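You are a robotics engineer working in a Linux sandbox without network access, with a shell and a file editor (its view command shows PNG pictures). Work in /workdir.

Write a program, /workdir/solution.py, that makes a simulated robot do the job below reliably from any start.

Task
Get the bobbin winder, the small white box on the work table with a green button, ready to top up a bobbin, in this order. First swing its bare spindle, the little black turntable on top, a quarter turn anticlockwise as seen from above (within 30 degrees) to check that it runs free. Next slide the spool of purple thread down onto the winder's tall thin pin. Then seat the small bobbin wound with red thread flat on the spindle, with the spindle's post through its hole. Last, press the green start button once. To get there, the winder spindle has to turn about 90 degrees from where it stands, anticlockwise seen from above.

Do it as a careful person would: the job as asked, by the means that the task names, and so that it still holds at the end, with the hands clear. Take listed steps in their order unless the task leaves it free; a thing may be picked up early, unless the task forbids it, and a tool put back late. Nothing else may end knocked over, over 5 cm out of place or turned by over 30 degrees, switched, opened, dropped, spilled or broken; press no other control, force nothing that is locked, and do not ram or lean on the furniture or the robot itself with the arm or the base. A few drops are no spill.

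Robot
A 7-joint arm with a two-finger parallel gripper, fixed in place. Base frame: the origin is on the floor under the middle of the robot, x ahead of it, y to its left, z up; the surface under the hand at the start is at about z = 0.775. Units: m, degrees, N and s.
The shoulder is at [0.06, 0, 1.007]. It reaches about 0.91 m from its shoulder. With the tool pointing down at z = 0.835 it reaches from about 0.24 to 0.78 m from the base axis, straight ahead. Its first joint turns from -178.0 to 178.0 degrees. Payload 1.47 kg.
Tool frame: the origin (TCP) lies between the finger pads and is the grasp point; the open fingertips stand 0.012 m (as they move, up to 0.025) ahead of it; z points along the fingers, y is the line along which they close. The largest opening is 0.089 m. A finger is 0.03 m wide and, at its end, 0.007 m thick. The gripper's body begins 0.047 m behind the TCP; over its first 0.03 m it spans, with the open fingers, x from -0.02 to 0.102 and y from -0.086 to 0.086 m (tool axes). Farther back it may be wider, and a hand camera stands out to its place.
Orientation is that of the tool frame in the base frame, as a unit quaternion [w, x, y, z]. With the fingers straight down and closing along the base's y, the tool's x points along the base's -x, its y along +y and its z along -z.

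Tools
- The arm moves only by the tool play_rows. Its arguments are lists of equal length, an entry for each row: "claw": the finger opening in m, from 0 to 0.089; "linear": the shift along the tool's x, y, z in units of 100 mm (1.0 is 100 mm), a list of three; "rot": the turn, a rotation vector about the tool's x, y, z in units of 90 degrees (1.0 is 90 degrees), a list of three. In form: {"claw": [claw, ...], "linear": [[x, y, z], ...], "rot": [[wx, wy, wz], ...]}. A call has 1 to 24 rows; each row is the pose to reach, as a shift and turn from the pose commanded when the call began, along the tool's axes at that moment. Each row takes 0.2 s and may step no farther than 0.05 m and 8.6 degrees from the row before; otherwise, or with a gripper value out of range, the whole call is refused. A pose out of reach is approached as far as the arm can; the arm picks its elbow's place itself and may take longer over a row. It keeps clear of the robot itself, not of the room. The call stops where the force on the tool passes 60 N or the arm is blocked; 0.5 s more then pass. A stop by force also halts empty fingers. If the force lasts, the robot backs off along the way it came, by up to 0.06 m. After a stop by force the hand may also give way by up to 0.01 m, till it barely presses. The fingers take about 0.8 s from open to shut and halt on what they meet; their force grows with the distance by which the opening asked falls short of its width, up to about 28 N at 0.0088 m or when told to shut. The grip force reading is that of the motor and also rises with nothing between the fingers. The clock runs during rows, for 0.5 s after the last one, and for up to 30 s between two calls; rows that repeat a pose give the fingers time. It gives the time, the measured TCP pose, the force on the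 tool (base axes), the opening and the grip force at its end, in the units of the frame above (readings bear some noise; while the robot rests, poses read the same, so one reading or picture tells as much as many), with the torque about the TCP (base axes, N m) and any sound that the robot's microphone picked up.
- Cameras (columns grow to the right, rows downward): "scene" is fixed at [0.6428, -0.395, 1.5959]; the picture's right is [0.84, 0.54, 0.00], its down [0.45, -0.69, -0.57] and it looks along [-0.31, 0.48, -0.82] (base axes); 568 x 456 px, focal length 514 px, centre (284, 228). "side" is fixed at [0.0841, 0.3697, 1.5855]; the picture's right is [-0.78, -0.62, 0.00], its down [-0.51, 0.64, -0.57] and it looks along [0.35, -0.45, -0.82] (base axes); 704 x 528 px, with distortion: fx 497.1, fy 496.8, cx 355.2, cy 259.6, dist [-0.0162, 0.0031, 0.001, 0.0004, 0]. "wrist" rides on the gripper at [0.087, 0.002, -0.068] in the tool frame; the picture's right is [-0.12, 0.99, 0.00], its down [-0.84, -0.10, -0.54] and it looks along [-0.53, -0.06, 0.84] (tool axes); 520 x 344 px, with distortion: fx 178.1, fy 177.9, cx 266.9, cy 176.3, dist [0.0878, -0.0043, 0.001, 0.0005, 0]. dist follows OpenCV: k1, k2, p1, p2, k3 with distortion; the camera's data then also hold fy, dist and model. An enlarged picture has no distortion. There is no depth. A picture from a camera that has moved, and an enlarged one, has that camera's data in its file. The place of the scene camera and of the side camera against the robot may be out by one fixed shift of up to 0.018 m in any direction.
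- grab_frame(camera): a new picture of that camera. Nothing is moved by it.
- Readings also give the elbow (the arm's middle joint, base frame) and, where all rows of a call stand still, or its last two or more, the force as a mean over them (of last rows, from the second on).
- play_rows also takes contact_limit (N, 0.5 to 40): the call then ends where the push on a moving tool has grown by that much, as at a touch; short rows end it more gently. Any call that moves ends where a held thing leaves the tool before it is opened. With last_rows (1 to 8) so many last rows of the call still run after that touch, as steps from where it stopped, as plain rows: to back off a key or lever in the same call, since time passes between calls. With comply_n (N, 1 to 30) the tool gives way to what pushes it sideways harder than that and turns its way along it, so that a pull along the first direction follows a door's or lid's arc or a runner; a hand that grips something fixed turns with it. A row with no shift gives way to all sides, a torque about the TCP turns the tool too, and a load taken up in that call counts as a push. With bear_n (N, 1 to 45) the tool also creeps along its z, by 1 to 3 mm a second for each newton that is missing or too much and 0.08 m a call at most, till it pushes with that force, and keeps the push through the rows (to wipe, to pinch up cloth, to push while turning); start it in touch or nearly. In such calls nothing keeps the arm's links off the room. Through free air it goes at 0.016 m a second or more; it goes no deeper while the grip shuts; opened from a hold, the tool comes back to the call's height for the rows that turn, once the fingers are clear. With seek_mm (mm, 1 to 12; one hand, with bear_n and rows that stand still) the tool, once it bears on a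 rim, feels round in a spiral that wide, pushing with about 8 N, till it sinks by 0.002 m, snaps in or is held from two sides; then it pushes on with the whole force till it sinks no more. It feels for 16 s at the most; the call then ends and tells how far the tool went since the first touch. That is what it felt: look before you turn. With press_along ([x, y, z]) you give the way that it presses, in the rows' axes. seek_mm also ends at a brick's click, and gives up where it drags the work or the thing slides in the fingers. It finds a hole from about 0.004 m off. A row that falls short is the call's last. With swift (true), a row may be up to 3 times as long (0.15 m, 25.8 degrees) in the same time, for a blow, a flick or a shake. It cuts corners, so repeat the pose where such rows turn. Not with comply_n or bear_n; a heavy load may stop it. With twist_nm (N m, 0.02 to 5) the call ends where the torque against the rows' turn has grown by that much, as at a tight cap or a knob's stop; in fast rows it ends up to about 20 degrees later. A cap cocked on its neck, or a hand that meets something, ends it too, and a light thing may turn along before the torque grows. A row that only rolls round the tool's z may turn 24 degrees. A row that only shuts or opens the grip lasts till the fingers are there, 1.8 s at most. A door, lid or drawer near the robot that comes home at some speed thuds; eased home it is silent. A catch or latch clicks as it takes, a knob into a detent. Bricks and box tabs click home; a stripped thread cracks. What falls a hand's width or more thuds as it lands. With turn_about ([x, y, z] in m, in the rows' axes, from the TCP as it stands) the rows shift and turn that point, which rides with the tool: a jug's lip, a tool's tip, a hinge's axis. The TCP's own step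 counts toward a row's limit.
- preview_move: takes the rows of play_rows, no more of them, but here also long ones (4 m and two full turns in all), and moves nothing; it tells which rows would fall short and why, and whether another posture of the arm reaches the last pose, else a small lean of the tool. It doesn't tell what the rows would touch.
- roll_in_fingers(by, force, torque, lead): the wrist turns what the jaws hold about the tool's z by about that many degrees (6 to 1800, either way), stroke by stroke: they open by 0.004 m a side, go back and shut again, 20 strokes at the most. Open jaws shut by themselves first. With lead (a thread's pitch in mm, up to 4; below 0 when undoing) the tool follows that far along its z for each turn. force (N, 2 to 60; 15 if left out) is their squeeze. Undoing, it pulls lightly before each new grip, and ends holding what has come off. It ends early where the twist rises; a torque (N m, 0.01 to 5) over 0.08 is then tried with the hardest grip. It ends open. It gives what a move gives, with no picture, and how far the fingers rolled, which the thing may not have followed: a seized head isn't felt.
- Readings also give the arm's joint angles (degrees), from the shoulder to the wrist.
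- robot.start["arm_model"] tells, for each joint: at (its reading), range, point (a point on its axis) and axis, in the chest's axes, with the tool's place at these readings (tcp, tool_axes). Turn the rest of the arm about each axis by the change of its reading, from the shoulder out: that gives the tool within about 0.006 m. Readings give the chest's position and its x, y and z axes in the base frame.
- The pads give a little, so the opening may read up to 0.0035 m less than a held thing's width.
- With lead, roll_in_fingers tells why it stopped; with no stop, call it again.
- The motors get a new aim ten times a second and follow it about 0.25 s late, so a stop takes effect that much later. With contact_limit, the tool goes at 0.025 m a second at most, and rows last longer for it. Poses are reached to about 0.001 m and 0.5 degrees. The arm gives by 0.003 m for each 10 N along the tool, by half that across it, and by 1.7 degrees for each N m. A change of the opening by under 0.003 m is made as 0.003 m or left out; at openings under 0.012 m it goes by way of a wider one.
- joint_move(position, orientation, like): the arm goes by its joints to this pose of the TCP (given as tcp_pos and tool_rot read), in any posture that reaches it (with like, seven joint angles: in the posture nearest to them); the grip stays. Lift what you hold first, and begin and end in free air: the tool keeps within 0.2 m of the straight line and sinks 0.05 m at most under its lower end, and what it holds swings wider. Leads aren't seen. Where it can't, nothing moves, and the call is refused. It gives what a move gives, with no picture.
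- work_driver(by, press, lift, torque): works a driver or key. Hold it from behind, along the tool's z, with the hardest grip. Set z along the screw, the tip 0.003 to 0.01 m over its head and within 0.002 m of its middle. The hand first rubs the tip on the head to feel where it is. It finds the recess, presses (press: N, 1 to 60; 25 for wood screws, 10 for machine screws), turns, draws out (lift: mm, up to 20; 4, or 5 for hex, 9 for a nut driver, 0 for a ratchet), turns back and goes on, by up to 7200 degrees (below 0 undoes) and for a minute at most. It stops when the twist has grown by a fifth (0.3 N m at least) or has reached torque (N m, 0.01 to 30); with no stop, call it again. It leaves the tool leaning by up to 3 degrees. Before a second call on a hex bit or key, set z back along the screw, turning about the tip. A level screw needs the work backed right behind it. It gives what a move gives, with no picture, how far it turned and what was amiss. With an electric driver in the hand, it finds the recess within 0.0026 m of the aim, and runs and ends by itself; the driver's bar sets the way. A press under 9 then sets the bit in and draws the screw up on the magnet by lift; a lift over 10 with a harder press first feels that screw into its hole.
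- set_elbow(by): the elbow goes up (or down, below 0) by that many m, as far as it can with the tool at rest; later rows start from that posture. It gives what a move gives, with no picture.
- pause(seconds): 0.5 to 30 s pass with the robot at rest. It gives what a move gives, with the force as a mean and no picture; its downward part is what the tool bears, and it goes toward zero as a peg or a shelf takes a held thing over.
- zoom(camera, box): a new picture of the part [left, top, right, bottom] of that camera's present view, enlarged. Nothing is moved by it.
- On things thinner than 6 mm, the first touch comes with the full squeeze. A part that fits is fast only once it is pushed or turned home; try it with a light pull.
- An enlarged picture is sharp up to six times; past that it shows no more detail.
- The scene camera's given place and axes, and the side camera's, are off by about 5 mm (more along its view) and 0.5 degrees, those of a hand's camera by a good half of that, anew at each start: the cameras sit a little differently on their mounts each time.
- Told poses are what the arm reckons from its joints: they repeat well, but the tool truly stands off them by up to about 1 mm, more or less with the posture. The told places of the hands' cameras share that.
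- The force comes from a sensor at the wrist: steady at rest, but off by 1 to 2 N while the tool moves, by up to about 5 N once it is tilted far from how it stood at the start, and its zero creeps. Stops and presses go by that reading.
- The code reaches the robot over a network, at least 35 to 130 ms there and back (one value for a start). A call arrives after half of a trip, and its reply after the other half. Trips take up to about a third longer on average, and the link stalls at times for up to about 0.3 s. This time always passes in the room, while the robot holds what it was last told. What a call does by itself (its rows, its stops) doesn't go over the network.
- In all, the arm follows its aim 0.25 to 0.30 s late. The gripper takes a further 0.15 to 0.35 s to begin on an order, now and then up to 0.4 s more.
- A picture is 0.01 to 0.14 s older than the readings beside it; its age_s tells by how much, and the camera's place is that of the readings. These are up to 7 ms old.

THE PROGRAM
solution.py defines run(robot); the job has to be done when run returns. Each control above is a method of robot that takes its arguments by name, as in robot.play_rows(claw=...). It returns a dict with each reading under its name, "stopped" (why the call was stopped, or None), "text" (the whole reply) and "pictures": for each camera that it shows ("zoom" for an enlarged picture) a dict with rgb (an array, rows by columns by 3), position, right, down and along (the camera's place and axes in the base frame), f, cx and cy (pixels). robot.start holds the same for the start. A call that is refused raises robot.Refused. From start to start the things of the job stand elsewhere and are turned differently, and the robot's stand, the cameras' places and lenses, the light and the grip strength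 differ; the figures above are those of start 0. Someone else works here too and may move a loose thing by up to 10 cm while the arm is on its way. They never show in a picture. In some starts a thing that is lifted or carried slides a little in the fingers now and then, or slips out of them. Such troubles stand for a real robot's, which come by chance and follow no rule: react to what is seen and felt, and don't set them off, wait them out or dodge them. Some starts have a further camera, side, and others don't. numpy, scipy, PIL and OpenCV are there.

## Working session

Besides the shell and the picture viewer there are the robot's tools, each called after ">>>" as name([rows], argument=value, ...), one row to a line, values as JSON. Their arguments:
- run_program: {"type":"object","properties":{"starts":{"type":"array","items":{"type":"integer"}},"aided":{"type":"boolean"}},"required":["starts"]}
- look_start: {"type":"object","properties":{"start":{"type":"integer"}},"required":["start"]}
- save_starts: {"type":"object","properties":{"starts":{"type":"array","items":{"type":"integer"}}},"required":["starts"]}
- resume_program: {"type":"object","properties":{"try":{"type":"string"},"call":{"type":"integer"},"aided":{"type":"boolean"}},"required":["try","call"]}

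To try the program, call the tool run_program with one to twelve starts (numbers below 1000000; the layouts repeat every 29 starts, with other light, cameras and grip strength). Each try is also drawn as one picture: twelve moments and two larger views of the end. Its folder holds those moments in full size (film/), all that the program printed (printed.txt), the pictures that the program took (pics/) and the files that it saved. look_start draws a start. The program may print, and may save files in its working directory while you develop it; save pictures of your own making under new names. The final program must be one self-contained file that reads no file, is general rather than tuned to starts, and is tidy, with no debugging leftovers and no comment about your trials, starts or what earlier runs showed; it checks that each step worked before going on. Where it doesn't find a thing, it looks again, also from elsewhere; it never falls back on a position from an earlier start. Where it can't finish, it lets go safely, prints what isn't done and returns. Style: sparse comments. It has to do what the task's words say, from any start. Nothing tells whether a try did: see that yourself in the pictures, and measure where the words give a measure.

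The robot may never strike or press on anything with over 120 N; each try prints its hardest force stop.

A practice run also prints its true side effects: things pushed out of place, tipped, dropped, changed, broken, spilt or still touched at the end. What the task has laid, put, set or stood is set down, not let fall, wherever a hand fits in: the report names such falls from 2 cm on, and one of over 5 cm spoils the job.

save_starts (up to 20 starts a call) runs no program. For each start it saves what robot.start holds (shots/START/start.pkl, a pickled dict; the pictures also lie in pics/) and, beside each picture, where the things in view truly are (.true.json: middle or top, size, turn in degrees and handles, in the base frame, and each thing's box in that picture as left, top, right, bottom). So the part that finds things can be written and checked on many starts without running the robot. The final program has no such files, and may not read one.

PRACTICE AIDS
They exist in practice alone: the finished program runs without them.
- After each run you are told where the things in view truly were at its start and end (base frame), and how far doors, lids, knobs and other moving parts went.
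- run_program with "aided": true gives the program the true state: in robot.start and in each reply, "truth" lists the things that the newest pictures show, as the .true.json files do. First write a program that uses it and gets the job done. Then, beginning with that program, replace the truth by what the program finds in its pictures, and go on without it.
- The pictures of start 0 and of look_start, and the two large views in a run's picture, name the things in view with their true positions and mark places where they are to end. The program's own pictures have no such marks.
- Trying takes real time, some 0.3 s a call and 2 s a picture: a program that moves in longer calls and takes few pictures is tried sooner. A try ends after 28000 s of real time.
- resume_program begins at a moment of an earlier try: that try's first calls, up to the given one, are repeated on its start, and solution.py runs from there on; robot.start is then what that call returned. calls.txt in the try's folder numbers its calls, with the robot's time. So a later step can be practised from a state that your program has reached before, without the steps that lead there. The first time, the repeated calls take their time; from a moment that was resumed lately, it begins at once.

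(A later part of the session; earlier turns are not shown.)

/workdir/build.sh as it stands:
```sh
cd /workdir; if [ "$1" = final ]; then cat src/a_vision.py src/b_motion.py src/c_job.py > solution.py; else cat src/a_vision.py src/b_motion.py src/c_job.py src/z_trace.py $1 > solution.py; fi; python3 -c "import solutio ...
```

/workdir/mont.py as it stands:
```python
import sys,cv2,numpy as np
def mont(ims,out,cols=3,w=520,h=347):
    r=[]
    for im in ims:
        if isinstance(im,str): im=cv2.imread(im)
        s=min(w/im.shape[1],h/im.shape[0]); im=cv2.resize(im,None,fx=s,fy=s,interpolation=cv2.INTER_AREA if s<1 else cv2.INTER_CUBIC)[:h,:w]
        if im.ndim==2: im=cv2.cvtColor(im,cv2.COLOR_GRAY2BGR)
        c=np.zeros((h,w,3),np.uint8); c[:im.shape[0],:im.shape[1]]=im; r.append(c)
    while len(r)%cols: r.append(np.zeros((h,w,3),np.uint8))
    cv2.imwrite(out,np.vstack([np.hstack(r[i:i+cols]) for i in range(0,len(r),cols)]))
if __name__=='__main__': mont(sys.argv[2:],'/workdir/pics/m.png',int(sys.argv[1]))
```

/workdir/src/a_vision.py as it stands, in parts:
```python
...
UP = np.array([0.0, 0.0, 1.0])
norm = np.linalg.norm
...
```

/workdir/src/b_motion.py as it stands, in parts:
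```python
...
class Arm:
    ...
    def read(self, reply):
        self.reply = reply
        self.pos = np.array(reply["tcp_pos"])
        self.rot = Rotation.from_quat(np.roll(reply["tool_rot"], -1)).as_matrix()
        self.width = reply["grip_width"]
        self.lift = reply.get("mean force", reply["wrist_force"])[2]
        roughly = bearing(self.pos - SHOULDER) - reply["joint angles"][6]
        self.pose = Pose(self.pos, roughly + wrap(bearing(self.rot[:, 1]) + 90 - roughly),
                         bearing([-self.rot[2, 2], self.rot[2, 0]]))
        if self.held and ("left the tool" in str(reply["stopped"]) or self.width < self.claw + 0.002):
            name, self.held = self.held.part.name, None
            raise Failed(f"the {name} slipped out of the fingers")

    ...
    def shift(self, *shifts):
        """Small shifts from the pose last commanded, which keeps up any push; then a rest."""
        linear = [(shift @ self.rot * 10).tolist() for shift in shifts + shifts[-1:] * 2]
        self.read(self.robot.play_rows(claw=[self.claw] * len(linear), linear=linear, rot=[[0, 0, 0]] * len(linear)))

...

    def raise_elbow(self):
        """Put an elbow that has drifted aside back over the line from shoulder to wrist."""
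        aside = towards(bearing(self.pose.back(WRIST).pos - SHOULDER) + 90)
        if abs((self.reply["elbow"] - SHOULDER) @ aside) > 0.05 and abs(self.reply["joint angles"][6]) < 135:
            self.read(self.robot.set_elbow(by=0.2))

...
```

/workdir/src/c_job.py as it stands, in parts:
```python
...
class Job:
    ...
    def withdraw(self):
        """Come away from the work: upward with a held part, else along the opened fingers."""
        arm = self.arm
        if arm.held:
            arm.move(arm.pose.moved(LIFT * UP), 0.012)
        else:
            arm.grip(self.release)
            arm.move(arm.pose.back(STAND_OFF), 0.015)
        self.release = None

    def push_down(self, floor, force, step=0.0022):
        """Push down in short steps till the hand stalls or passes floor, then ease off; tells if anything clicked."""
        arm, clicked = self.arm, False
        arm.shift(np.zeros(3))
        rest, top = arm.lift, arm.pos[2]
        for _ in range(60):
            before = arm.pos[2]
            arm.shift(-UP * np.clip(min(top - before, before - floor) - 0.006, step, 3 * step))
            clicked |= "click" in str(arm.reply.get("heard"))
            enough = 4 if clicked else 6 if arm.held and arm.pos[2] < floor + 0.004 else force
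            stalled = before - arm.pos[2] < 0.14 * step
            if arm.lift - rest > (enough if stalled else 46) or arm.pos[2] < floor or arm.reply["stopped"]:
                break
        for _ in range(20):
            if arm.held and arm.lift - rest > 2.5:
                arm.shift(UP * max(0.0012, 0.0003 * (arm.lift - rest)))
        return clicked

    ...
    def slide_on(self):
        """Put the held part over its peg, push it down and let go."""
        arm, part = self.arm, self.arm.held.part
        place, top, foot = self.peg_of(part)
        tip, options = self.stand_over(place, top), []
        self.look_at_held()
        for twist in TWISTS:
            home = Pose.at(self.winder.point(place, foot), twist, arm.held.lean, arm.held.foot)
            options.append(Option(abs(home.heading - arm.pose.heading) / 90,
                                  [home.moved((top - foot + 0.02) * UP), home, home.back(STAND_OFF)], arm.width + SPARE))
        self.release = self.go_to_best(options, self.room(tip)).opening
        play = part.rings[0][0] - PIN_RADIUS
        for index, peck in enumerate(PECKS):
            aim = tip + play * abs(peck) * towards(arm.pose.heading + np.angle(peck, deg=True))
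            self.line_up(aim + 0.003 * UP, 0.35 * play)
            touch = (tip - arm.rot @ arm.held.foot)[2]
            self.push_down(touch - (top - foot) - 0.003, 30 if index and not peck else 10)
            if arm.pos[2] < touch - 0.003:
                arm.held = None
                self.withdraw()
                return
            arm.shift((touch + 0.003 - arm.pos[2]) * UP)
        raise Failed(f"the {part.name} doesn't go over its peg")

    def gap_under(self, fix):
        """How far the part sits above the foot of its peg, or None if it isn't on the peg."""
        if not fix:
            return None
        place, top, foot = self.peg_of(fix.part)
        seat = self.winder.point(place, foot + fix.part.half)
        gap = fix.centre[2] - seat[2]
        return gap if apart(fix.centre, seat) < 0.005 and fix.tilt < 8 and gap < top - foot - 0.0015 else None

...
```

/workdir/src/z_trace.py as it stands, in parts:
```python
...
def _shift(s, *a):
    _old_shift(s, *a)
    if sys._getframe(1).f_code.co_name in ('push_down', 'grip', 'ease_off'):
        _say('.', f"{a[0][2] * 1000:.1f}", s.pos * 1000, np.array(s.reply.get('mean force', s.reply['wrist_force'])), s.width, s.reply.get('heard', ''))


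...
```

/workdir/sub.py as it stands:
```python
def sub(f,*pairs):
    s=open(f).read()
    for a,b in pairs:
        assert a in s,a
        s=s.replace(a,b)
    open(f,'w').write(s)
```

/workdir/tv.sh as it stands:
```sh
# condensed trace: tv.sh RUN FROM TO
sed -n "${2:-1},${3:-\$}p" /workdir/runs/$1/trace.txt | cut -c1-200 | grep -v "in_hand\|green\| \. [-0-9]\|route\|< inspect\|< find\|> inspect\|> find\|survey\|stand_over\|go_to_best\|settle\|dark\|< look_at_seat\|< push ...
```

```bash
cd /workdir && cp -r src src_v2 && python3 - <<'E'
from sub import sub
sub('src/b_motion.py',
('''        self.lift = reply.get("mean force", reply["wrist_force"])[2]
''','''        self.force = np.array(reply.get("mean force", reply["wrist_force"]))
'''),
('''    def raise_elbow(self):
''','''    def relax(self, rest):
        """Give way upward, then sideways, till the force is about back at rest."""
        for attempt in range(12):
            push = self.force - rest
            if push[2] > 2:
                self.shift(UP * max(0.0012, 0.0003 * push[2]))
            elif norm(push[:2]) > 0.9 and attempt < 8:
                aside = 0.00015 * push * [1, 1, 0]
                self.shift(aside - 0.0015 * UP, aside)

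    def raise_elbow(self):
'''))
sub('src/c_job.py',
('rest, top = arm.lift, arm.pos[2]','rest, top = arm.force, arm.pos[2]'),
('if arm.lift - rest > (enough if stalled else 46) or','if (arm.force - rest)[2] > (enough if stalled else 46) or'),
('''        for _ in range(20):
            if arm.held and arm.lift - rest > 2.5:
                arm.shift(UP * max(0.0012, 0.0003 * (arm.lift - rest)))
''','''        if arm.held:
            arm.relax(rest)
'''),
('30 if index and not peck else 10)','10 if peck else 30 if index else 18)'),
('fix.tilt < 8 and gap','fix.tilt < 20 and gap'))
sub('src/z_trace.py',("'ease_off'","'relax'"))
E
bash build.sh
```

```text
1365 solution.py
```

>>> run_program(starts=[0,1,2,10,11,4], aided=true)

```text
start 0: the program ran to its end; ended at 1097 s after 565 calls; force stops 0; side effects: none; picture: runs/014_start0/film.png
truly, at the start (base frame, m): winder spindle middle [0.643, -0.044, 0.795], turned to -0.0 degrees (shut 0.0, open 360.0); thread spool middle [0.323, 0.036, 0.775], turned 49.0 degrees; winder spool pin top [0.645, -0.139, 0.793], turned -179.0 degrees; wound bobbin middle [0.346, 0.232, 0.754], turned -96.0 degrees; winder bobbin seat top [0.643, -0.044, 0.795], turned -179.0 degrees; winder start button middle [0.617, -0.09, 0.796], slid to -0.0 (shut 0.0, open 0.003); lid middle [0.364, -0.312, 0.864], turned 135.0 degrees; bead jar middle [0.364, -0.312, 0.822], turned 135.0 degrees; bobbin winder plug middle [0.538, -0.301, 0.813], turned 91.0 degrees; cream hoop middle [0.439, -0.446, 0.784], turned -54.0 degrees; bobbin winder cord middle [0.662, -0.266, 0.79]
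truly, at the end (base frame, m): winder spindle middle [0.644, -0.044, 0.795], turned to 90.6 degrees (shut 0.0, open 360.0); thread spool middle [0.411, 0.058, 0.763], turned 10.0 degrees; winder spool pin top [0.645, -0.139, 0.793], turned -179.0 degrees; wound bobbin middle [0.346, 0.232, 0.754], turned -96.0 degrees; winder bobbin seat top [0.644, -0.044, 0.795], turned -179.0 degrees; winder start button middle [0.617, -0.089, 0.796], slid to -0.0 (shut 0.0, open 0.003); snap press lever middle [0.608, 0.167, 0.977], turned to -0.0 degrees (shut 0.0, open 50.0); press ram middle [0.628, 0.151, 0.87], slid to -0.0 (shut 0.0, open 0.024)
truly, parts that move: winder spindle turns from 0 (shut) to 360 (open) degrees: -0 at the start, -0 to 90.7 on the way, 90.6 at the end; winder start button slides from 0 (shut) to 3 (open) mm: -0 at the start, -0 to -0 on the way, -0 at the end; snap press lever turns from 0 (shut) to 50 (open) degrees: -0 at the start, -0 to -0 on the way, -0 at the end; press ram slides from 0 (shut) to 24 (open) mm: -0 at the start, -0 to -0 on the way, -0 at the end
Trying to slide the spool onto the pin: the purple spool slipped out of the fingers.
Trying to slide the spool onto the pin: the purple spool is no longer where it was.
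Trying to slide the spool onto the pin: the purple spool is no longer where it was.
Trying to slide the spool onto the pin: the purple spool is no longer where it was.
Trying to slide the spool onto the pin: the purple spool is no longer where it was.
Trying to slide the spool onto the pin: the purple spool lay badly and was moved into the open.
Trying to slide the spool onto the pin: the purple spool is no longer where it was.
Trying to slide the spool onto the pin: the purple spool is no longer where it was.
Trying to slide the spool onto the pin: there is no room for the hand.
Trying to slide the spool onto the pin: there is no room for the hand.
Trying to slide the spool onto the pin: there is no room for the hand.
Trying to slide the spool onto the pin: the purple spool lay badly and was moved into the open.
Not done: slide the spool onto the pin, seat the bobbin, press the start button.
END calls 565 pictures 225

start 1: the program ran to its end; ended at 399 s after 227 calls; force stops 0; side effects: none; picture: runs/014_start1/film.png
truly, at the start (base frame, m): winder spindle middle [0.631, -0.153, 0.789], turned to -0.0 degrees (shut 0.0, open 360.0); thread spool middle [0.388, -0.201, 0.768], turned 74.0 degrees; winder spool pin top [0.621, -0.247, 0.786], turned 174.0 degrees; wound bobbin middle [0.515, 0.028, 0.747], turned -162.0 degrees; winder bobbin seat top [0.631, -0.153, 0.788], turned 174.0 degrees; winder start button middle [0.599, -0.194, 0.789], slid to -0.0 (shut 0.0, open 0.003); snap press lever middle [0.624, 0.062, 0.97], turned to -0.0 degrees (shut 0.0, open 50.0); press ram middle [0.642, 0.042, 0.863], slid to -0.0 (shut 0.0, open 0.024); thread spool middle [0.58, 0.165, 0.768], turned -157.0 degrees; thread spool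 middle [0.544, -0.078, 0.768], turned 32.0 degrees; thread spool middle [0.636, 0.174, 0.768], turned 165.0 degrees; snap stud middle [0.536, 0.269, 0.748], turned 155.0 degrees; snap stud middle [0.568, 0.254, 0.748], turned 155.0 degrees; stud dish middle [0.559, 0.278, 0.747], turned 155.0 degrees; thread spool middle [0.689, 0.153, 0.768], turned -2.0 degrees; snap stud middle [0.551, 0.301, 0.748], turned 155.0 degrees
truly, at the end (base frame, m): winder spindle middle [0.631, -0.152, 0.789], turned to 89.8 degrees (shut 0.0, open 360.0); thread spool middle [0.621, -0.248, 0.813], turned 81.0 degrees; winder spool pin top [0.621, -0.247, 0.786], turned 174.0 degrees; wound bobbin middle [0.631, -0.152, 0.794], turned -1.0 degrees; winder bobbin seat top [0.631, -0.152, 0.788], turned 174.0 degrees; winder start button middle [0.599, -0.194, 0.789], slid to -0.0 (shut 0.0, open 0.003); snap press lever middle [0.624, 0.062, 0.97], turned to -0.0 degrees (shut 0.0, open 50.0); press ram middle [0.642, 0.042, 0.863], slid to -0.0 (shut 0.0, open 0.024); thread spool middle [0.544, -0.078, 0.768], turned 32.0 degrees
truly, parts that move: winder spindle turns from 0 (shut) to 360 (open) degrees: -0 at the start, -0 to 90 on the way, 89.8 at the end; winder start button slides from 0 (shut) to 3 (open) mm: -0 at the start, -0 to 3 on the way, -0 at the end; snap press lever turns from 0 (shut) to 50 (open) degrees: -0 at the start, -0 to -0 on the way, -0 at the end; press ram slides from 0 (shut) to 24 (open) mm: -0 at the start, -0 to -0 on the way, -0 at the end
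The winder is ready and started.
END calls 227 pictures 68

start 2: the program ran to its end; ended at 485 s after 285 calls; force stops 0; side effects: none; picture: runs/014_start2/film.png
truly, at the start (base frame, m): winder spindle middle [0.445, 0.548, 0.79], turned to -0.0 degrees (shut 0.0, open 360.0); thread spool middle [0.272, 0.56, 0.769], turned 126.0 degrees; winder spool pin top [0.519, 0.49, 0.787], turned -128.0 degrees; wound bobbin middle [0.272, 0.493, 0.748], turned 162.0 degrees; winder bobbin seat top [0.445, 0.548, 0.789], turned -128.0 degrees; winder start button middle [0.463, 0.499, 0.79], slid to -0.0 (shut 0.0, open 0.003); lid middle [0.416, 0.141, 0.858], turned -141.0 degrees; bead jar middle [0.416, 0.141, 0.816], turned -141.0 degrees; thread spool middle [0.335, 0.514, 0.769], turned 90.0 degrees; snap press lever middle [0.259, 0.656, 0.971], turned to -0.0 degrees (shut 0.0, open 50.0); bobbin winder plug middle [0.577, 0.304, 0.807], turned 142.0 degrees; press ram middle [0.285, 0.661, 0.864], slid to -0.0 (shut 0.0, open 0.024); bobbin winder middle [0.48, 0.521, 0.787], turned -128.0 degrees
truly, at the end (base frame, m): winder spindle middle [0.444, 0.548, 0.79], turned to 96.7 degrees (shut 0.0, open 360.0); thread spool middle [0.519, 0.489, 0.814], turned -1.0 degrees; winder spool pin top [0.519, 0.49, 0.787], turned -128.0 degrees; wound bobbin middle [0.445, 0.549, 0.795], turned 56.0 degrees; winder bobbin seat top [0.444, 0.548, 0.789], turned -128.0 degrees; winder start button middle [0.463, 0.499, 0.79], slid to -0.0 (shut 0.0, open 0.003); snap press lever middle [0.259, 0.656, 0.971], turned to -0.0 degrees (shut 0.0, open 50.0); lid middle [0.416, 0.141, 0.858], turned -141.0 degrees; bead jar middle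 [0.416, 0.141, 0.816], turned -141.0 degrees
truly, parts that move: winder spindle turns from 0 (shut) to 360 (open) degrees: -0 at the start, -0 to 96.8 on the way, 96.7 at the end; winder start button slides from 0 (shut) to 3 (open) mm: -0 at the start, -0 to 3 on the way, -0 at the end; snap press lever turns from 0 (shut) to 50 (open) degrees: -0 at the start, -0 to -0 on the way, -0 at the end; press ram slides from 0 (shut) to 24 (open) mm: -0 at the start, -0 to -0 on the way, -0 at the end; sewing machine foot lever turns from 0 (shut) to 55 (open) degrees: 0.8 at the start, 0.8 to 0.8 on the way, 0.8 at the end
Trying to seat the bobbin: the red bobbin slipped out of the fingers.
The winder is ready and started.
END calls 285 pictures 86

start 10: the program ran to its end; ended at 589 s after 336 calls; force stops 0; side effects: none; picture: runs/014_start10/film.png
truly, at the start (base frame, m): winder spindle middle [0.631, -0.044, 0.783], turned to -0.0 degrees (shut 0.0, open 360.0); thread spool middle [0.525, 0.099, 0.763], turned -143.0 degrees; winder spool pin top [0.632, -0.139, 0.781], turned -179.0 degrees; wound bobbin middle [0.494, 0.19, 0.742], turned -43.0 degrees; winder bobbin seat top [0.631, -0.044, 0.783], turned -179.0 degrees; winder start button middle [0.605, -0.089, 0.783], slid to -0.0 (shut 0.0, open 0.003); lid middle [0.301, -0.322, 0.852], turned -161.0 degrees; bobbin winder plug middle [0.524, -0.3, 0.801], turned 91.0 degrees; bead jar middle [0.301, -0.322, 0.809], turned -161.0 degrees; thread spool middle [0.536, 0.02, 0.763], turned 39.0 degrees; bobbin winder middle [0.632, -0.089, 0.781], turned -179.0 degrees; bobbin winder cord middle [0.648, -0.265, 0.777]; snap press lever middle [0.599, 0.168, 0.965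], turned to -0.0 degrees (shut 0.0, open 50.0); cream hoop middle [0.436, -0.46, 0.772], turned -29.0 degrees; press ram middle [0.62, 0.151, 0.857], slid to -0.0 (shut 0.0, open 0.024)
truly, at the end (base frame, m): winder spindle middle [0.632, -0.044, 0.783], turned to 91.4 degrees (shut 0.0, open 360.0); thread spool middle [0.632, -0.139, 0.808], turned -152.0 degrees; winder spool pin top [0.632, -0.139, 0.781], turned -179.0 degrees; wound bobbin middle [0.632, -0.044, 0.789], turned 171.0 degrees; winder bobbin seat top [0.632, -0.044, 0.783], turned -179.0 degrees; winder start button middle [0.605, -0.089, 0.783], slid to -0.0 (shut 0.0, open 0.003); snap press lever middle [0.599, 0.168, 0.965], turned to -0.0 degrees (shut 0.0, open 50.0); press ram middle [0.62, 0.151, 0.857], slid to -0.0 (shut 0.0, open 0.024); thread spool middle [0.536, 0.02, 0.763], turned 39.0 degrees; bobbin winder plug middle [0.524, -0.3, 0.801], turned 91.0 degrees
truly, parts that move: winder spindle turns from 0 (shut) to 360 (open) degrees: -0 at the start, -0 to 91.4 on the way, 91.4 at the end; winder start button slides from 0 (shut) to 3 (open) mm: -0 at the start, -0 to 3 on the way, -0 at the end; snap press lever turns from 0 (shut) to 50 (open) degrees: -0 at the start, -0 to -0 on the way, -0 at the end; press ram slides from 0 (shut) to 24 (open) mm: -0 at the start, -0 to -0 on the way, -0 at the end; sewing machine foot lever turns from 0 (shut) to 55 (open) degrees: 0.8 at the start, 0.8 to 0.8 on the way, 0.8 at the end
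Trying to seat the bobbin: the red bobbin is no longer where it was.
Trying to seat the bobbin: the red bobbin slipped out of the fingers.
The winder is ready and started.
END calls 336 pictures 116

start 11: the program ran to its end; ended at 542 s after 327 calls; force stops 0; side effects: none; picture: runs/014_start11/film.png
truly, at the start (base frame, m): winder spindle middle [0.554, 0.439, 0.786], turned to -0.0 degrees (shut 0.0, open 360.0); thread spool middle [0.239, 0.576, 0.766], turned -174.0 degrees; winder spool pin top [0.62, 0.371, 0.784], turned -136.0 degrees; wound bobbin middle [0.399, 0.492, 0.745], turned 29.0 degrees; winder bobbin seat top [0.554, 0.439, 0.786], turned -136.0 degrees; winder start button middle [0.566, 0.388, 0.787], slid to -0.0 (shut 0.0, open 0.003); lid middle [0.52, 0.11, 0.855], turned -137.0 degrees; bead jar middle [0.52, 0.11, 0.813], turned -137.0 degrees; bobbin winder plug middle [0.652, 0.18, 0.804], turned 134.0 degrees; cream hoop middle [0.701, -0.01, 0.775], turned -74.0 degrees
truly, at the end (base frame, m): winder spindle middle [0.554, 0.44, 0.786], turned to 91.2 degrees (shut 0.0, open 360.0); thread spool middle [0.62, 0.371, 0.811], turned 102.0 degrees; winder spool pin top [0.62, 0.371, 0.784], turned -136.0 degrees; wound bobbin middle [0.554, 0.44, 0.792], turned 30.0 degrees; winder bobbin seat top [0.554, 0.44, 0.786], turned -136.0 degrees; winder start button middle [0.566, 0.388, 0.787], slid to -0.0 (shut 0.0, open 0.003); snap press lever middle [0.385, 0.571, 0.968], turned to -0.0 degrees (shut 0.0, open 50.0); lid middle [0.52, 0.11, 0.855], turned -137.0 degrees; bead jar middle [0.52, 0.11, 0.813], turned -137.0 degrees
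truly, parts that move: winder spindle turns from 0 (shut) to 360 (open) degrees: -0 at the start, -0 to 91.3 on the way, 91.2 at the end; winder start button slides from 0 (shut) to 3 (open) mm: -0 at the start, -0 to 3 on the way, -0 at the end; snap press lever turns from 0 (shut) to 50 (open) degrees: -0 at the start, -0 to -0 on the way, -0 at the end; press ram slides from 0 (shut) to 24 (open) mm: -0 at the start, -0 to -0 on the way, 0 at the end
Trying to slide the spool onto the pin: the purple spool is no longer where it was.
Trying to slide the spool onto the pin: the arm did not get there (stopped in row 4: the arm was blocked (forearm on something outside); the commanded pose is now the measured one).
The winder is ready and started.
END calls 327 pictures 122

start 4: the program ran to its end; ended at 446 s after 278 calls; force stops 0; side effects: none; picture: runs/014_start4/film.png
truly, at the start (base frame, m): winder spindle middle [0.638, -0.083, 0.789], turned to -0.0 degrees (shut 0.0, open 360.0); thread spool middle [0.327, 0.115, 0.768], turned -159.0 degrees; winder spool pin top [0.632, -0.178, 0.786], turned 177.0 degrees; wound bobbin middle [0.52, -0.072, 0.747], turned 64.0 degrees; winder bobbin seat top [0.638, -0.083, 0.788], turned 177.0 degrees; winder start button middle [0.608, -0.127, 0.789], slid to -0.0 (shut 0.0, open 0.003); snap press lever middle [0.62, 0.13, 0.97], turned to -0.0 degrees (shut 0.0, open 50.0); stud dish middle [0.544, 0.338, 0.747], turned -149.0 degrees; thread spool middle [0.571, 0.231, 0.768], turned -154.0 degrees; press ram middle [0.639, 0.112, 0.863], slid to -0.0 (shut 0.0, open 0.024); thread spool middle [0.627, 0.243, 0.768], turned 168.0 degrees; clear bobbin middle [0.663, 0.35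, 0.751], turned 177.0 degrees; thread spool middle [0.681, 0.225, 0.768], turned 1.0 degrees; card blank middle [0.654, 0.452, 0.742], turned -173.0 degrees; wound bobbin middle [0.701, 0.31, 0.751], turned 177.0 degrees; clear bobbin middle [0.703, 0.348, 0.751], turned 177.0 degrees
truly, at the end (base frame, m): winder spindle middle [0.638, -0.083, 0.789], turned to 89.1 degrees (shut 0.0, open 360.0); thread spool middle [0.632, -0.177, 0.813], turned -155.0 degrees; winder spool pin top [0.632, -0.178, 0.786], turned 177.0 degrees; wound bobbin middle [0.638, -0.083, 0.794], turned 86.0 degrees; winder bobbin seat top [0.638, -0.083, 0.788], turned 177.0 degrees; winder start button middle [0.608, -0.127, 0.789], slid to -0.0 (shut 0.0, open 0.003); snap press lever middle [0.62, 0.13, 0.97], turned to -0.0 degrees (shut 0.0, open 50.0); lid middle [0.366, -0.302, 0.857], turned -133.0 degrees; press ram middle [0.639, 0.112, 0.863], slid to -0.0 (shut 0.0, open 0.024); thread spool middle [0.547, -0.013, 0.768], turned 35.0 degrees
truly, parts that move: winder spindle turns from 0 (shut) to 360 (open) degrees: -0 at the start, -0 to 90.8 on the way, 89.1 at the end; winder start button slides from 0 (shut) to 3 (open) mm: -0 at the start, -0 to 3 on the way, -0 at the end; snap press lever turns from 0 (shut) to 50 (open) degrees: -0 at the start, -0 to -0 on the way, -0 at the end; press ram slides from 0 (shut) to 24 (open) mm: -0 at the start, -0 to -0 on the way, -0 at the end
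Trying to seat the bobbin: the red bobbin is no longer where it was.
The winder is ready and started.
END calls 278 pictures 88
```

```bash
cd /workdir && bash tv.sh 014_start0 | grep -v "~ spindle\|see_winder\|solve_mount" | cut -c1-170 | sed -n 8,130p
```

```text
 98 - locate #39 purple [323.3 32.6 766.3] 0.008 = ([323.3 36.4 774.7] tilt 0.0 m0.65 #39 err[ 0.3 0.4 -0.3]) 
 98 > pick_up ([323.3 36.4 774.7] tilt 0.0 m0.65 #39 err[ 0.3 0.4 -0.3]) 102.2
 102 - locate #40 purple [323.3 36.4 774.7] 0.008 = ([322.7 36.4 774.7] tilt 0.1 m0.72 #40 err[-0.3 0.4 -0.3]) 
 104 - locate #41 purple [322.7 36.4 774.7] 0.008 = ([323.1 36.4 775.1] tilt 0.2 m0.70 #41 err[0.1 0.4 0.1]) 
 106 > slide_on 
 108 ! play_rows stopped in row 13: the held thing left the tool; the commanded pose is now the measured one None [0.4654, -0.0358, 0.8631] [0.2, -0.3, -0.7]
Trying to slide the spool onto the pin: the purple spool slipped out of the fingers.
 108 > recover 
 109 > put_on purple 1
 111 - locate #43 purple [386. -85.5 775.2] 0.02 = ([380.3 -79.3 759.5] tilt 89.7 m0.57 #43 err[10.3 -1.3 -4.5]) 
 135 - locate #54 purple [381.6 -80.7 763.4] 0.04 = ([371.6 -79.8 760.4] tilt -89.8 m0.75 #54 err[ 1.6 -1.8 -3.6]) 
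 136 - locate #55 purple [371.6 -79.8 760.4] 0.008 = ([371.5 -79.6 760.7] tilt -89.8 m0.73 #55 err[ 1.5 -1.6 -3.3]) 
 136 > pick_up ([371.5 -79.6 760.7] tilt -89.8 m0.73 #55 err[ 1.5 -1.6 -3.3]) 102.2
 140 - locate #56 purple [371.5 -79.6 760.7] 0.008 = ([370. -78.9 762.6] tilt 90.0 m0.72 #56 err[-0. -0.9 -1.4]) 
 144 - locate #57 purple [370. -78.9 762.6] 0.008 = None 
Trying to slide the spool onto the pin: the purple spool is no longer where it was.
 144 > recover 
 146 > put_on purple 2
 148 - locate #59 purple [386. -86.1 775.2] 0.02 = ([379.9 -78.8 758.1] tilt 89.7 m0.50 #59 err[ 9.9 -0.8 -5.9]) 
 171 - locate #70 purple [381.5 -80.8 763.4] 0.04 = ([372.5 -77.4 760.2] tilt -88.2 m0.64 #70 err[ 2.5 0.6 -3.8]) 
 172 - locate #71 purple [372.5 -77.4 760.2] 0.008 = ([371.7 -77.8 762. ] tilt -89.0 m0.61 #71 err[ 1.7 0.2 -2. ]) 
 172 > pick_up ([371.7 -77.8 762. ] tilt -89.0 m0.61 #71 err[ 1.7 0.2 -2. ]) 202.2
 177 - locate #72 purple [371.7 -77.8 762. ] 0.008 = ([370.4 -78.9 762.8] tilt 89.9 m0.72 #72 err[ 0.4 -0.9 -1.2]) 
 181 - locate #73 purple [370.4 -78.9 762.8] 0.008 = None 
Trying to slide the spool onto the pin: the purple spool is no longer where it was.
 181 > recover 
 183 > put_on purple 3
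 185 - locate #75 purple [385.7 -87.1 775.2] 0.02 = ([378.3 -77.7 754.1] tilt -88.6 m0.48 #75 err[ 8.3 0.3 -9.9]) 
 207 - locate #86 purple [381.2 -81.2 763.4] 0.04 = ([366.7 -78.3 757.4] tilt -88.0 m0.69 #86 err[-3.3 -0.3 -6.6]) 
 208 - locate #87 purple [366.7 -78.3 757.4] 0.008 = ([369.3 -78. 761.4] tilt -89.9 m0.66 #87 err[-0.7 0. -2.6]) 
 208 > pick_up ([369.3 -78. 761.4] tilt -89.9 m0.66 #87 err[-0.7 0. -2.6]) 2.185
 212 - locate #88 purple [369.3 -78. 761.4] 0.008 = ([370.2 -79.1 762.9] tilt 89.9 m0.72 #88 err[ 0.2 -1.1 -1.1]) 
 215 - locate #89 purple [370.2 -79.1 762.9] 0.008 = None 
Trying to slide the spool onto the pin: the purple spool is no longer where it was.
 215 > recover 
 217 > put_on purple 4
 219 - locate #91 purple [385.9 -86.2 775.2] 0.02 = ([380. -78.9 758.5] tilt 89.6 m0.50 #91 err[10. -0.9 -5.5]) 
 243 - locate #102 purple [381.5 -80.8 763.4] 0.04 = ([371.5 -79.6 760.8] tilt -89.7 m0.74 #102 err[ 1.5 -1.6 -3.2]) 
 244 - locate #103 purple [371.5 -79.6 760.8] 0.008 = ([371.4 -79.5 761. ] tilt -89.9 m0.73 #103 err[ 1.4 -1.5 -3. ]) 
 244 > pick_up ([371.4 -79.5 761. ] tilt -89.9 m0.73 #103 err[ 1.4 -1.5 -3. ]) 102.2
 248 - locate #104 purple [371.4 -79.5 761. ] 0.008 = ([370.1 -79. 762.9] tilt 90.0 m0.71 #104 err[ 0.1 -1. -1.1]) 
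 251 - locate #105 purple [370.1 -79. 762.9] 0.008 = None 
Trying to slide the spool onto the pin: the purple spool is no longer where it was.
 251 > recover 
 253 > put_on purple 5
 255 - locate #107 purple [385.7 -86.7 775.2] 0.02 = ([380.1 -78.9 758.4] tilt 89.8 m0.49 #107 err[10.1 -0.9 -5.6]) 
 279 - locate #118 purple [381.6 -80.7 763.4] 0.04 = ([371.5 -79.9 760.5] tilt -89.8 m0.74 #118 err[ 1.5 -1.9 -3.5]) 
 280 - locate #119 purple [371.5 -79.9 760.5] 0.008 = ([371.4 -79.5 760.9] tilt -89.8 m0.74 #119 err[ 1.4 -1.5 -3.1]) 
 280 > pick_up ([371.4 -79.5 760.9] tilt -89.8 m0.74 #119 err[ 1.4 -1.5 -3.1]) 102.2
 280 > pick_up ([371.4 -79.5 760.9] tilt -89.8 m0.74 #119 err[ 1.4 -1.5 -3.1]) 102.2
 284 - locate #120 purple [371.4 -79.5 760.9] 0.008 = ([370.1 -78.5 761.1] tilt -89.9 m0.71 #120 err[ 0.1 -0.5 -2.9]) 
 288 - locate #121 purple [370.1 -78.5 761.1] 0.008 = ([370.5 -78.7 762.2] tilt -89.8 m0.66 #121 err[ 0.5 -0.7 -1.8]) 
 290 > set_aside 12.07
 292 > set_down 
 293 ! play_rows stopped in row 13: the force on the tool changed by as much as was asked; the commanded pose now lies on the row's line, as far along as the tool got Non
Trying to slide the spool onto the pin: the purple spool lay badly and was moved into the open.
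 295 > recover 
 296 > put_on purple 6
 298 - locate #123 purple [421.4 56.6 775.2] 0.02 = ([418.4 58.7 759.7] tilt -90.0 m0.59 #123 err[ 9.4 -0.3 -4.3]) 
 322 - locate #134 purple [419.4 56.7 763.4] 0.04 = ([411.3 61.2 759.7] tilt -86.8 m0.61 #134 err[ 2.3 2.2 -4.3]) 
 323 - locate #135 purple [411.3 61.2 759.7] 0.008 = ([410.6 59.6 761.7] tilt 89.7 m0.58 #135 err[ 1.6 0.6 -2.3]) 
 323 > pick_up ([410.6 59.6 761.7] tilt 89.7 m0.58 #135 err[ 1.6 0.6 -2.3]) 202.2
 327 - locate #136 purple [410.6 59.6 761.7] 0.008 = ([409.5 59.6 763.2] tilt -89.7 m0.69 #136 err[ 0.5 0.6 -0.8]) 
 331 - locate #137 purple [409.5 59.6 763.2] 0.008 = None 
Trying to slide the spool onto the pin: the purple spool is no longer where it was.
 331 > recover 
 333 > put_on purple 7
 336 - locate #140 purple [412. 49.8 775.2] 0.02 = ([416.3 49.4 763. ] tilt 89.7 m0.69 #140 err[ 7.3 -9.6 -1. ]) 
 359 - locate #151 purple [416.2 49.5 763.4] 0.04 = ([409.4 58.5 763.5] tilt 88.3 m0.60 #151 err[ 0.4 -0.5 -0.5]) 
 360 - locate #152 purple [409.4 58.5 763.5] 0.008 = ([408.1 58.1 761.5] tilt 89.7 m0.60 #152 err[-0.9 -0.9 -2.5]) 
 360 > pick_up ([408.1 58.1 761.5] tilt 89.7 m0.60 #152 err[-0.9 -0.9 -2.5]) 2.185
 364 - locate #153 purple [408.1 58.1 761.5] 0.008 = ([409.5 59.7 763.2] tilt -89.7 m0.69 #153 err[ 0.5 0.7 -0.8]) 
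 367 - locate #154 purple [409.5 59.7 763.2] 0.008 = None 
Trying to slide the spool onto the pin: the purple spool is no longer where it was.
 367 > recover 
 369 > put_on purple 8
 372 - locate #157 purple [412. 49.8 775.2] 0.02 = ([416.3 49.4 763. ] tilt 89.7 m0.68 #157 err[ 7.3 -9.6 -1. ]) 
 394 - locate #168 purple [416.1 49.5 763.4] 0.04 = ([409.7 57.9 760.4] tilt 89.9 m0.73 #168 err[ 0.7 -1.1 -3.6]) 
 395 - locate #169 purple [409.7 57.9 760.4] 0.008 = ([409.6 58.1 761. ] tilt 90.0 m0.71 #169 err[ 0.6 -0.9 -3. ]) 
 395 > pick_up ([409.6 58.1 761. ] tilt 90.0 m0.71 #169 err[ 0.6 -0.9 -3. ]) 102.2
 400 - locate #170 purple [409.6 58.1 761. ] 0.008 = ([409.6 59.7 763.1] tilt -89.7 m0.70 #170 err[ 0.6 0.7 -0.9]) 
 403 - locate #171 purple [409.6 59.7 763.1] 0.008 = ([409.4 58.9 763.6] tilt -89.6 m0.59 #171 err[ 0.4 -0.1 -0.4]) 
 405 > slide_on 
 412 - locate #173 purple [ 642.3 -130.1 909.7] 0.008 = ([ 641.9 -129.8 909.6] tilt 65.4 m0.62 #173 err[-0.1 0.2 0.6]) 
 412 - look_at_held = False Held([9.54, 0.0, 13.13] 66.0) 
Trying to slide the spool onto the pin: there is no room for the hand.
 412 > recover 
 412 > set_aside 0.2758
 415 > set_down 
 416 ! play_rows stopped in row 9: the force on the tool changed by as much as was asked; the commanded pose now lies on the row's line, as far along as the tool got None
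 419 > put_on purple 9
 421 - locate #175 purple [476.9 -37.2 775.2] 0.02 = ([474.2 -30.5 757.5] tilt 89.8 m0.62 #175 err[ 9.2 0.5 -6.5]) 
 443 - locate #186 purple [475.4 -33.1 763.4] 0.04 = ([465.5 -32.1 761. ] tilt -89.8 m0.75 #186 err[ 0.5 -1.1 -3. ]) 
 444 - locate #187 purple [465.5 -32.1 761. ] 0.008 = ([465.4 -31.9 761.4] tilt 89.9 m0.74 #187 err[ 0.4 -0.9 -2.6]) 
 444 > pick_up ([465.4 -31.9 761.4] tilt 89.9 m0.74 #187 err[ 0.4 -0.9 -2.6]) 101.6
 448 - locate #188 purple [465.4 -31.9 761.4] 0.008 = ([464.9 -31.6 763.2] tilt -89.9 m0.75 #188 err[-0.1 -0.6 -0.8]) 
 451 - locate #189 purple [464.9 -31.6 763.2] 0.008 = ([465.2 -31.3 763.5] tilt -89.8 m0.61 #189 err[ 0.2 -0.3 -0.5]) (2s)
 453 > slide_on 
 457 - locate #191 purple [ 643. -129.3 900.4] 0.008 = ([ 642.8 -129.3 900.3] tilt 65.5 m0.68 #191 err[-0.2 -0.3 0.3]) 
 457 - look_at_held = False Held([10.09, 0.0, 22.42] 65.6) 
Trying to slide the spool onto the pin: there is no room for the hand.
 457 > recover 
 457 > set_aside 0.1603
 460 > set_down 
 461 ! play_rows stopped in row 9: the force on the tool changed by as much as was asked; the commanded pose now lies on the row's line, as far along as the tool got None
 464 > put_on purple 10
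 466 - locate #193 purple [423.9 55.6 775.2] 0.02 = ([419.8 57.8 758.5] tilt 89.8 m0.66 #193 err[ 8.8 0.8 -5.5]) 
 490 - locate #204 purple [421. 55.1 763.4] 0.04 = ([411.4 57.6 763.3] tilt -89.8 m0.59 #204 err[ 0.4 0.6 -0.7]) 
 491 - locate #205 purple [411.4 57.6 763.3] 0.008 = ([412.3 57.9 761.3] tilt 88.9 m0.60 #205 err[ 1.3 0.9 -2.7]) 
 491 > pick_up ([412.3 57.9 761.3] tilt 88.9 m0.60 #205 err[ 1.3 0.9 -2.7]) 201.6
 495 - locate #206 purple [412.3 57.9 761.3] 0.008 = ([410.9 58.2 763.2] tilt 89.6 m0.68 #206 err[-0.1 1.2 -0.8]) 
 499 - locate #207 purple [410.9 58.2 763.2] 0.008 = ([410.9 57.7 763.8] tilt 88.9 m0.57 #207 err[-0.1 0.7 -0.2]) 
 501 > slide_on 
 508 - locate #209 purple [ 643. -129.3 911.2] 0.008 = ([ 642.7 -128.5 910.6] tilt -66.3 m0.62 #209 err[ 0.7 -0.5 -0.4]) 
 508 - look_at_held = True Held([10.37, -0.0, 13.14] 66.4) 
Trying to slide the spool onto the pin: there is no room for the hand.
 508 > recover 
 508 > set_aside 0.09183
 512 > set_down 
 513 ! play_rows stopped in row 9: the force on the tool changed by as much as was asked; the commanded pose now lies on the row's line, as far along as the tool got None
 516 > put_on purple 11
 518 - locate #211 purple [521.6 -93.4 775.2] 0.02 = ([517.2 -89.8 756.7] tilt 89.8 m0.60 #211 err[10.2 0.2 -7.3]) 
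 541 - locate #222 purple [518.2 -92.3 763.4] 0.04 = ([505.9 -90.4 761.6] tilt 89.4 m0.67 #222 err[-1.1 -0.4 -2.4]) 
```

```bash
cd /workdir && cat show2.py && python3 show2.py 014_start0 56 57 137 171 173 207 && cat bench.py one.py
```

```text
import sys,pickle,cv2
from mont import mont
ims=[]
for a in sys.argv[1:]:
    if 'start' in a: D=pickle.load(open(f'/workdir/runs/{a}/drawn.pkl','rb')); r=a.split('start')[1]; continue
    for n in range(int(a.split('-')[0]),int(a.split('-')[-1])+1):
        im=cv2.imdecode(D[n],1); cv2.putText(im,f'{r}:{n}',(5,30),0,1,(0,0,255),2); ims.append(im)
c=2 if len(ims)<5 else 3 if len(ims)<13 else 4 if len(ims)<21 else 6
mont(ims,'/workdir/pics/m.png',c,1560//c,1032//c)
import pickle,numpy as np,cv2,sys,time,glob,types,os
os.environ['OMP_NUM_THREADS']='1'
from multiprocessing import Pool
np.set_printoptions(suppress=True,precision=1,linewidth=200)
S=types.ModuleType('S'); sys.modules['S']=S
exec(''.join(open(f'/workdir/src/{f}.py').read() for f in('a_vision','b_motion','c_job')),S.__dict__)
P=dict(purple=S.SPOOL,red=S.BOBBIN,dark=S.DISC,green=S.BUTTON)
def load(pat='bench*.pkl'): return [dict(c,run=c.get('run',f.split('/')[-2])) for p in pat.split(',') for f in sorted(glob.glob('/workdir/'+p)) for c in pickle.load(open(f,'rb'))]
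def view(c):
    v=S.View(dict(c['pic'],rgb=cv2.imdecode(c['pic']['rgb'],1)),c['cast'])
    if c['cam']=='wrist': v.remount(c['rot'],c['mount'])
    return v
def do(i):
    c=C[i]; v=view(c); k=c.get('kw',{}); t=time.process_time()
    if 'kw' not in c:
        if c['up']: k=dict(axes=[S.UP])
        if c['held']: k=dict(axes=[S.UP]+[c['rot']@S.Pose(None,0.,a).rot[2] for a in range(0,180,15)],normal=S.unit(v.pos-c['near']),depth=.02)
    f=S.locate(v,P[c['colour']],c['near'],c['within'],**k)
    return (f and (f.centre,f.axis,f.match)),time.process_time()-t,v.pos
def draw(c,r):
    v=view(c); im=np.clip(v.rgb[:,:,::-1]*1.3,0,255).astype(np.uint8).copy(); p=P[c['colour']]
    if r:
        fr=S.frame_about(r[1])
        for u in v.project(S.outline(p,(v.pos-r[0])@fr)[0]@fr.T+r[0]): cv2.circle(im,(int(u[0]*16),int(u[1]*16)),6,(0,255,255),-1,cv2.LINE_AA,4)
    at=r[0] if r else c['truth'] if c['truth'] is not None and np.linalg.norm(c['truth']-c['near'])<.06 else c['near']
    u=v.project(at).astype(int); h=int(v.scale(at)*1.6*np.hypot(p.radius,p.half))
    cr=im[max(0,u[1]-h):u[1]+h,max(0,u[0]-h):u[0]+h]
    return cv2.resize(cr if cr.size else im,(260,260),interpolation=cv2.INTER_CUBIC)
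if __name__=='__main__':
    cv2.setNumThreads(1); C=load(sys.argv[2] if len(sys.argv)>2 else 'bench*.pkl'); sel=eval('lambda c:'+(sys.argv[1] if len(sys.argv)>1 else 'True'))
    C=[c for c in C if sel(c)]
    with Pool(2) as p: R=p.map(do,range(len(C)),4)
    pickle.dump((C,R),open('last.pkl','wb')); os.system('python3 rep.py')
from bench import *
import bench
C,R=pickle.load(open('last.pkl','rb')); bench.C=C
oa=S.align; of=S.fit_patch
def al(f,sp):
    r=oa(f,sp)
    if sp>1.1: print('   start',(f.centre-T)*1000,round(f.tilt))
    if sp==0 or not r: print('   end',r and ((r.centre-T)*1000,round(r.tilt),int(np.sign(r.axis[2])),float(round(r.match,2))))
    return r
def fp(v,p,px,mid,*a):
    print('  patch',len(px),(mid-T)*1000); return of(v,p,px,mid,*a)
S.align=al; S.fit_patch=fp
for i in map(int,sys.argv[1:]):
    c=C[i]; T=c['truth']; print(i,c['run'],c['n'],(c['near']-T)*1000,c['within']); do(i)
    v=view(c); t=v.tint(c['colour']); print('  tint max',t.max().round(2),(t>1).sum(),(t>.6).sum())
```

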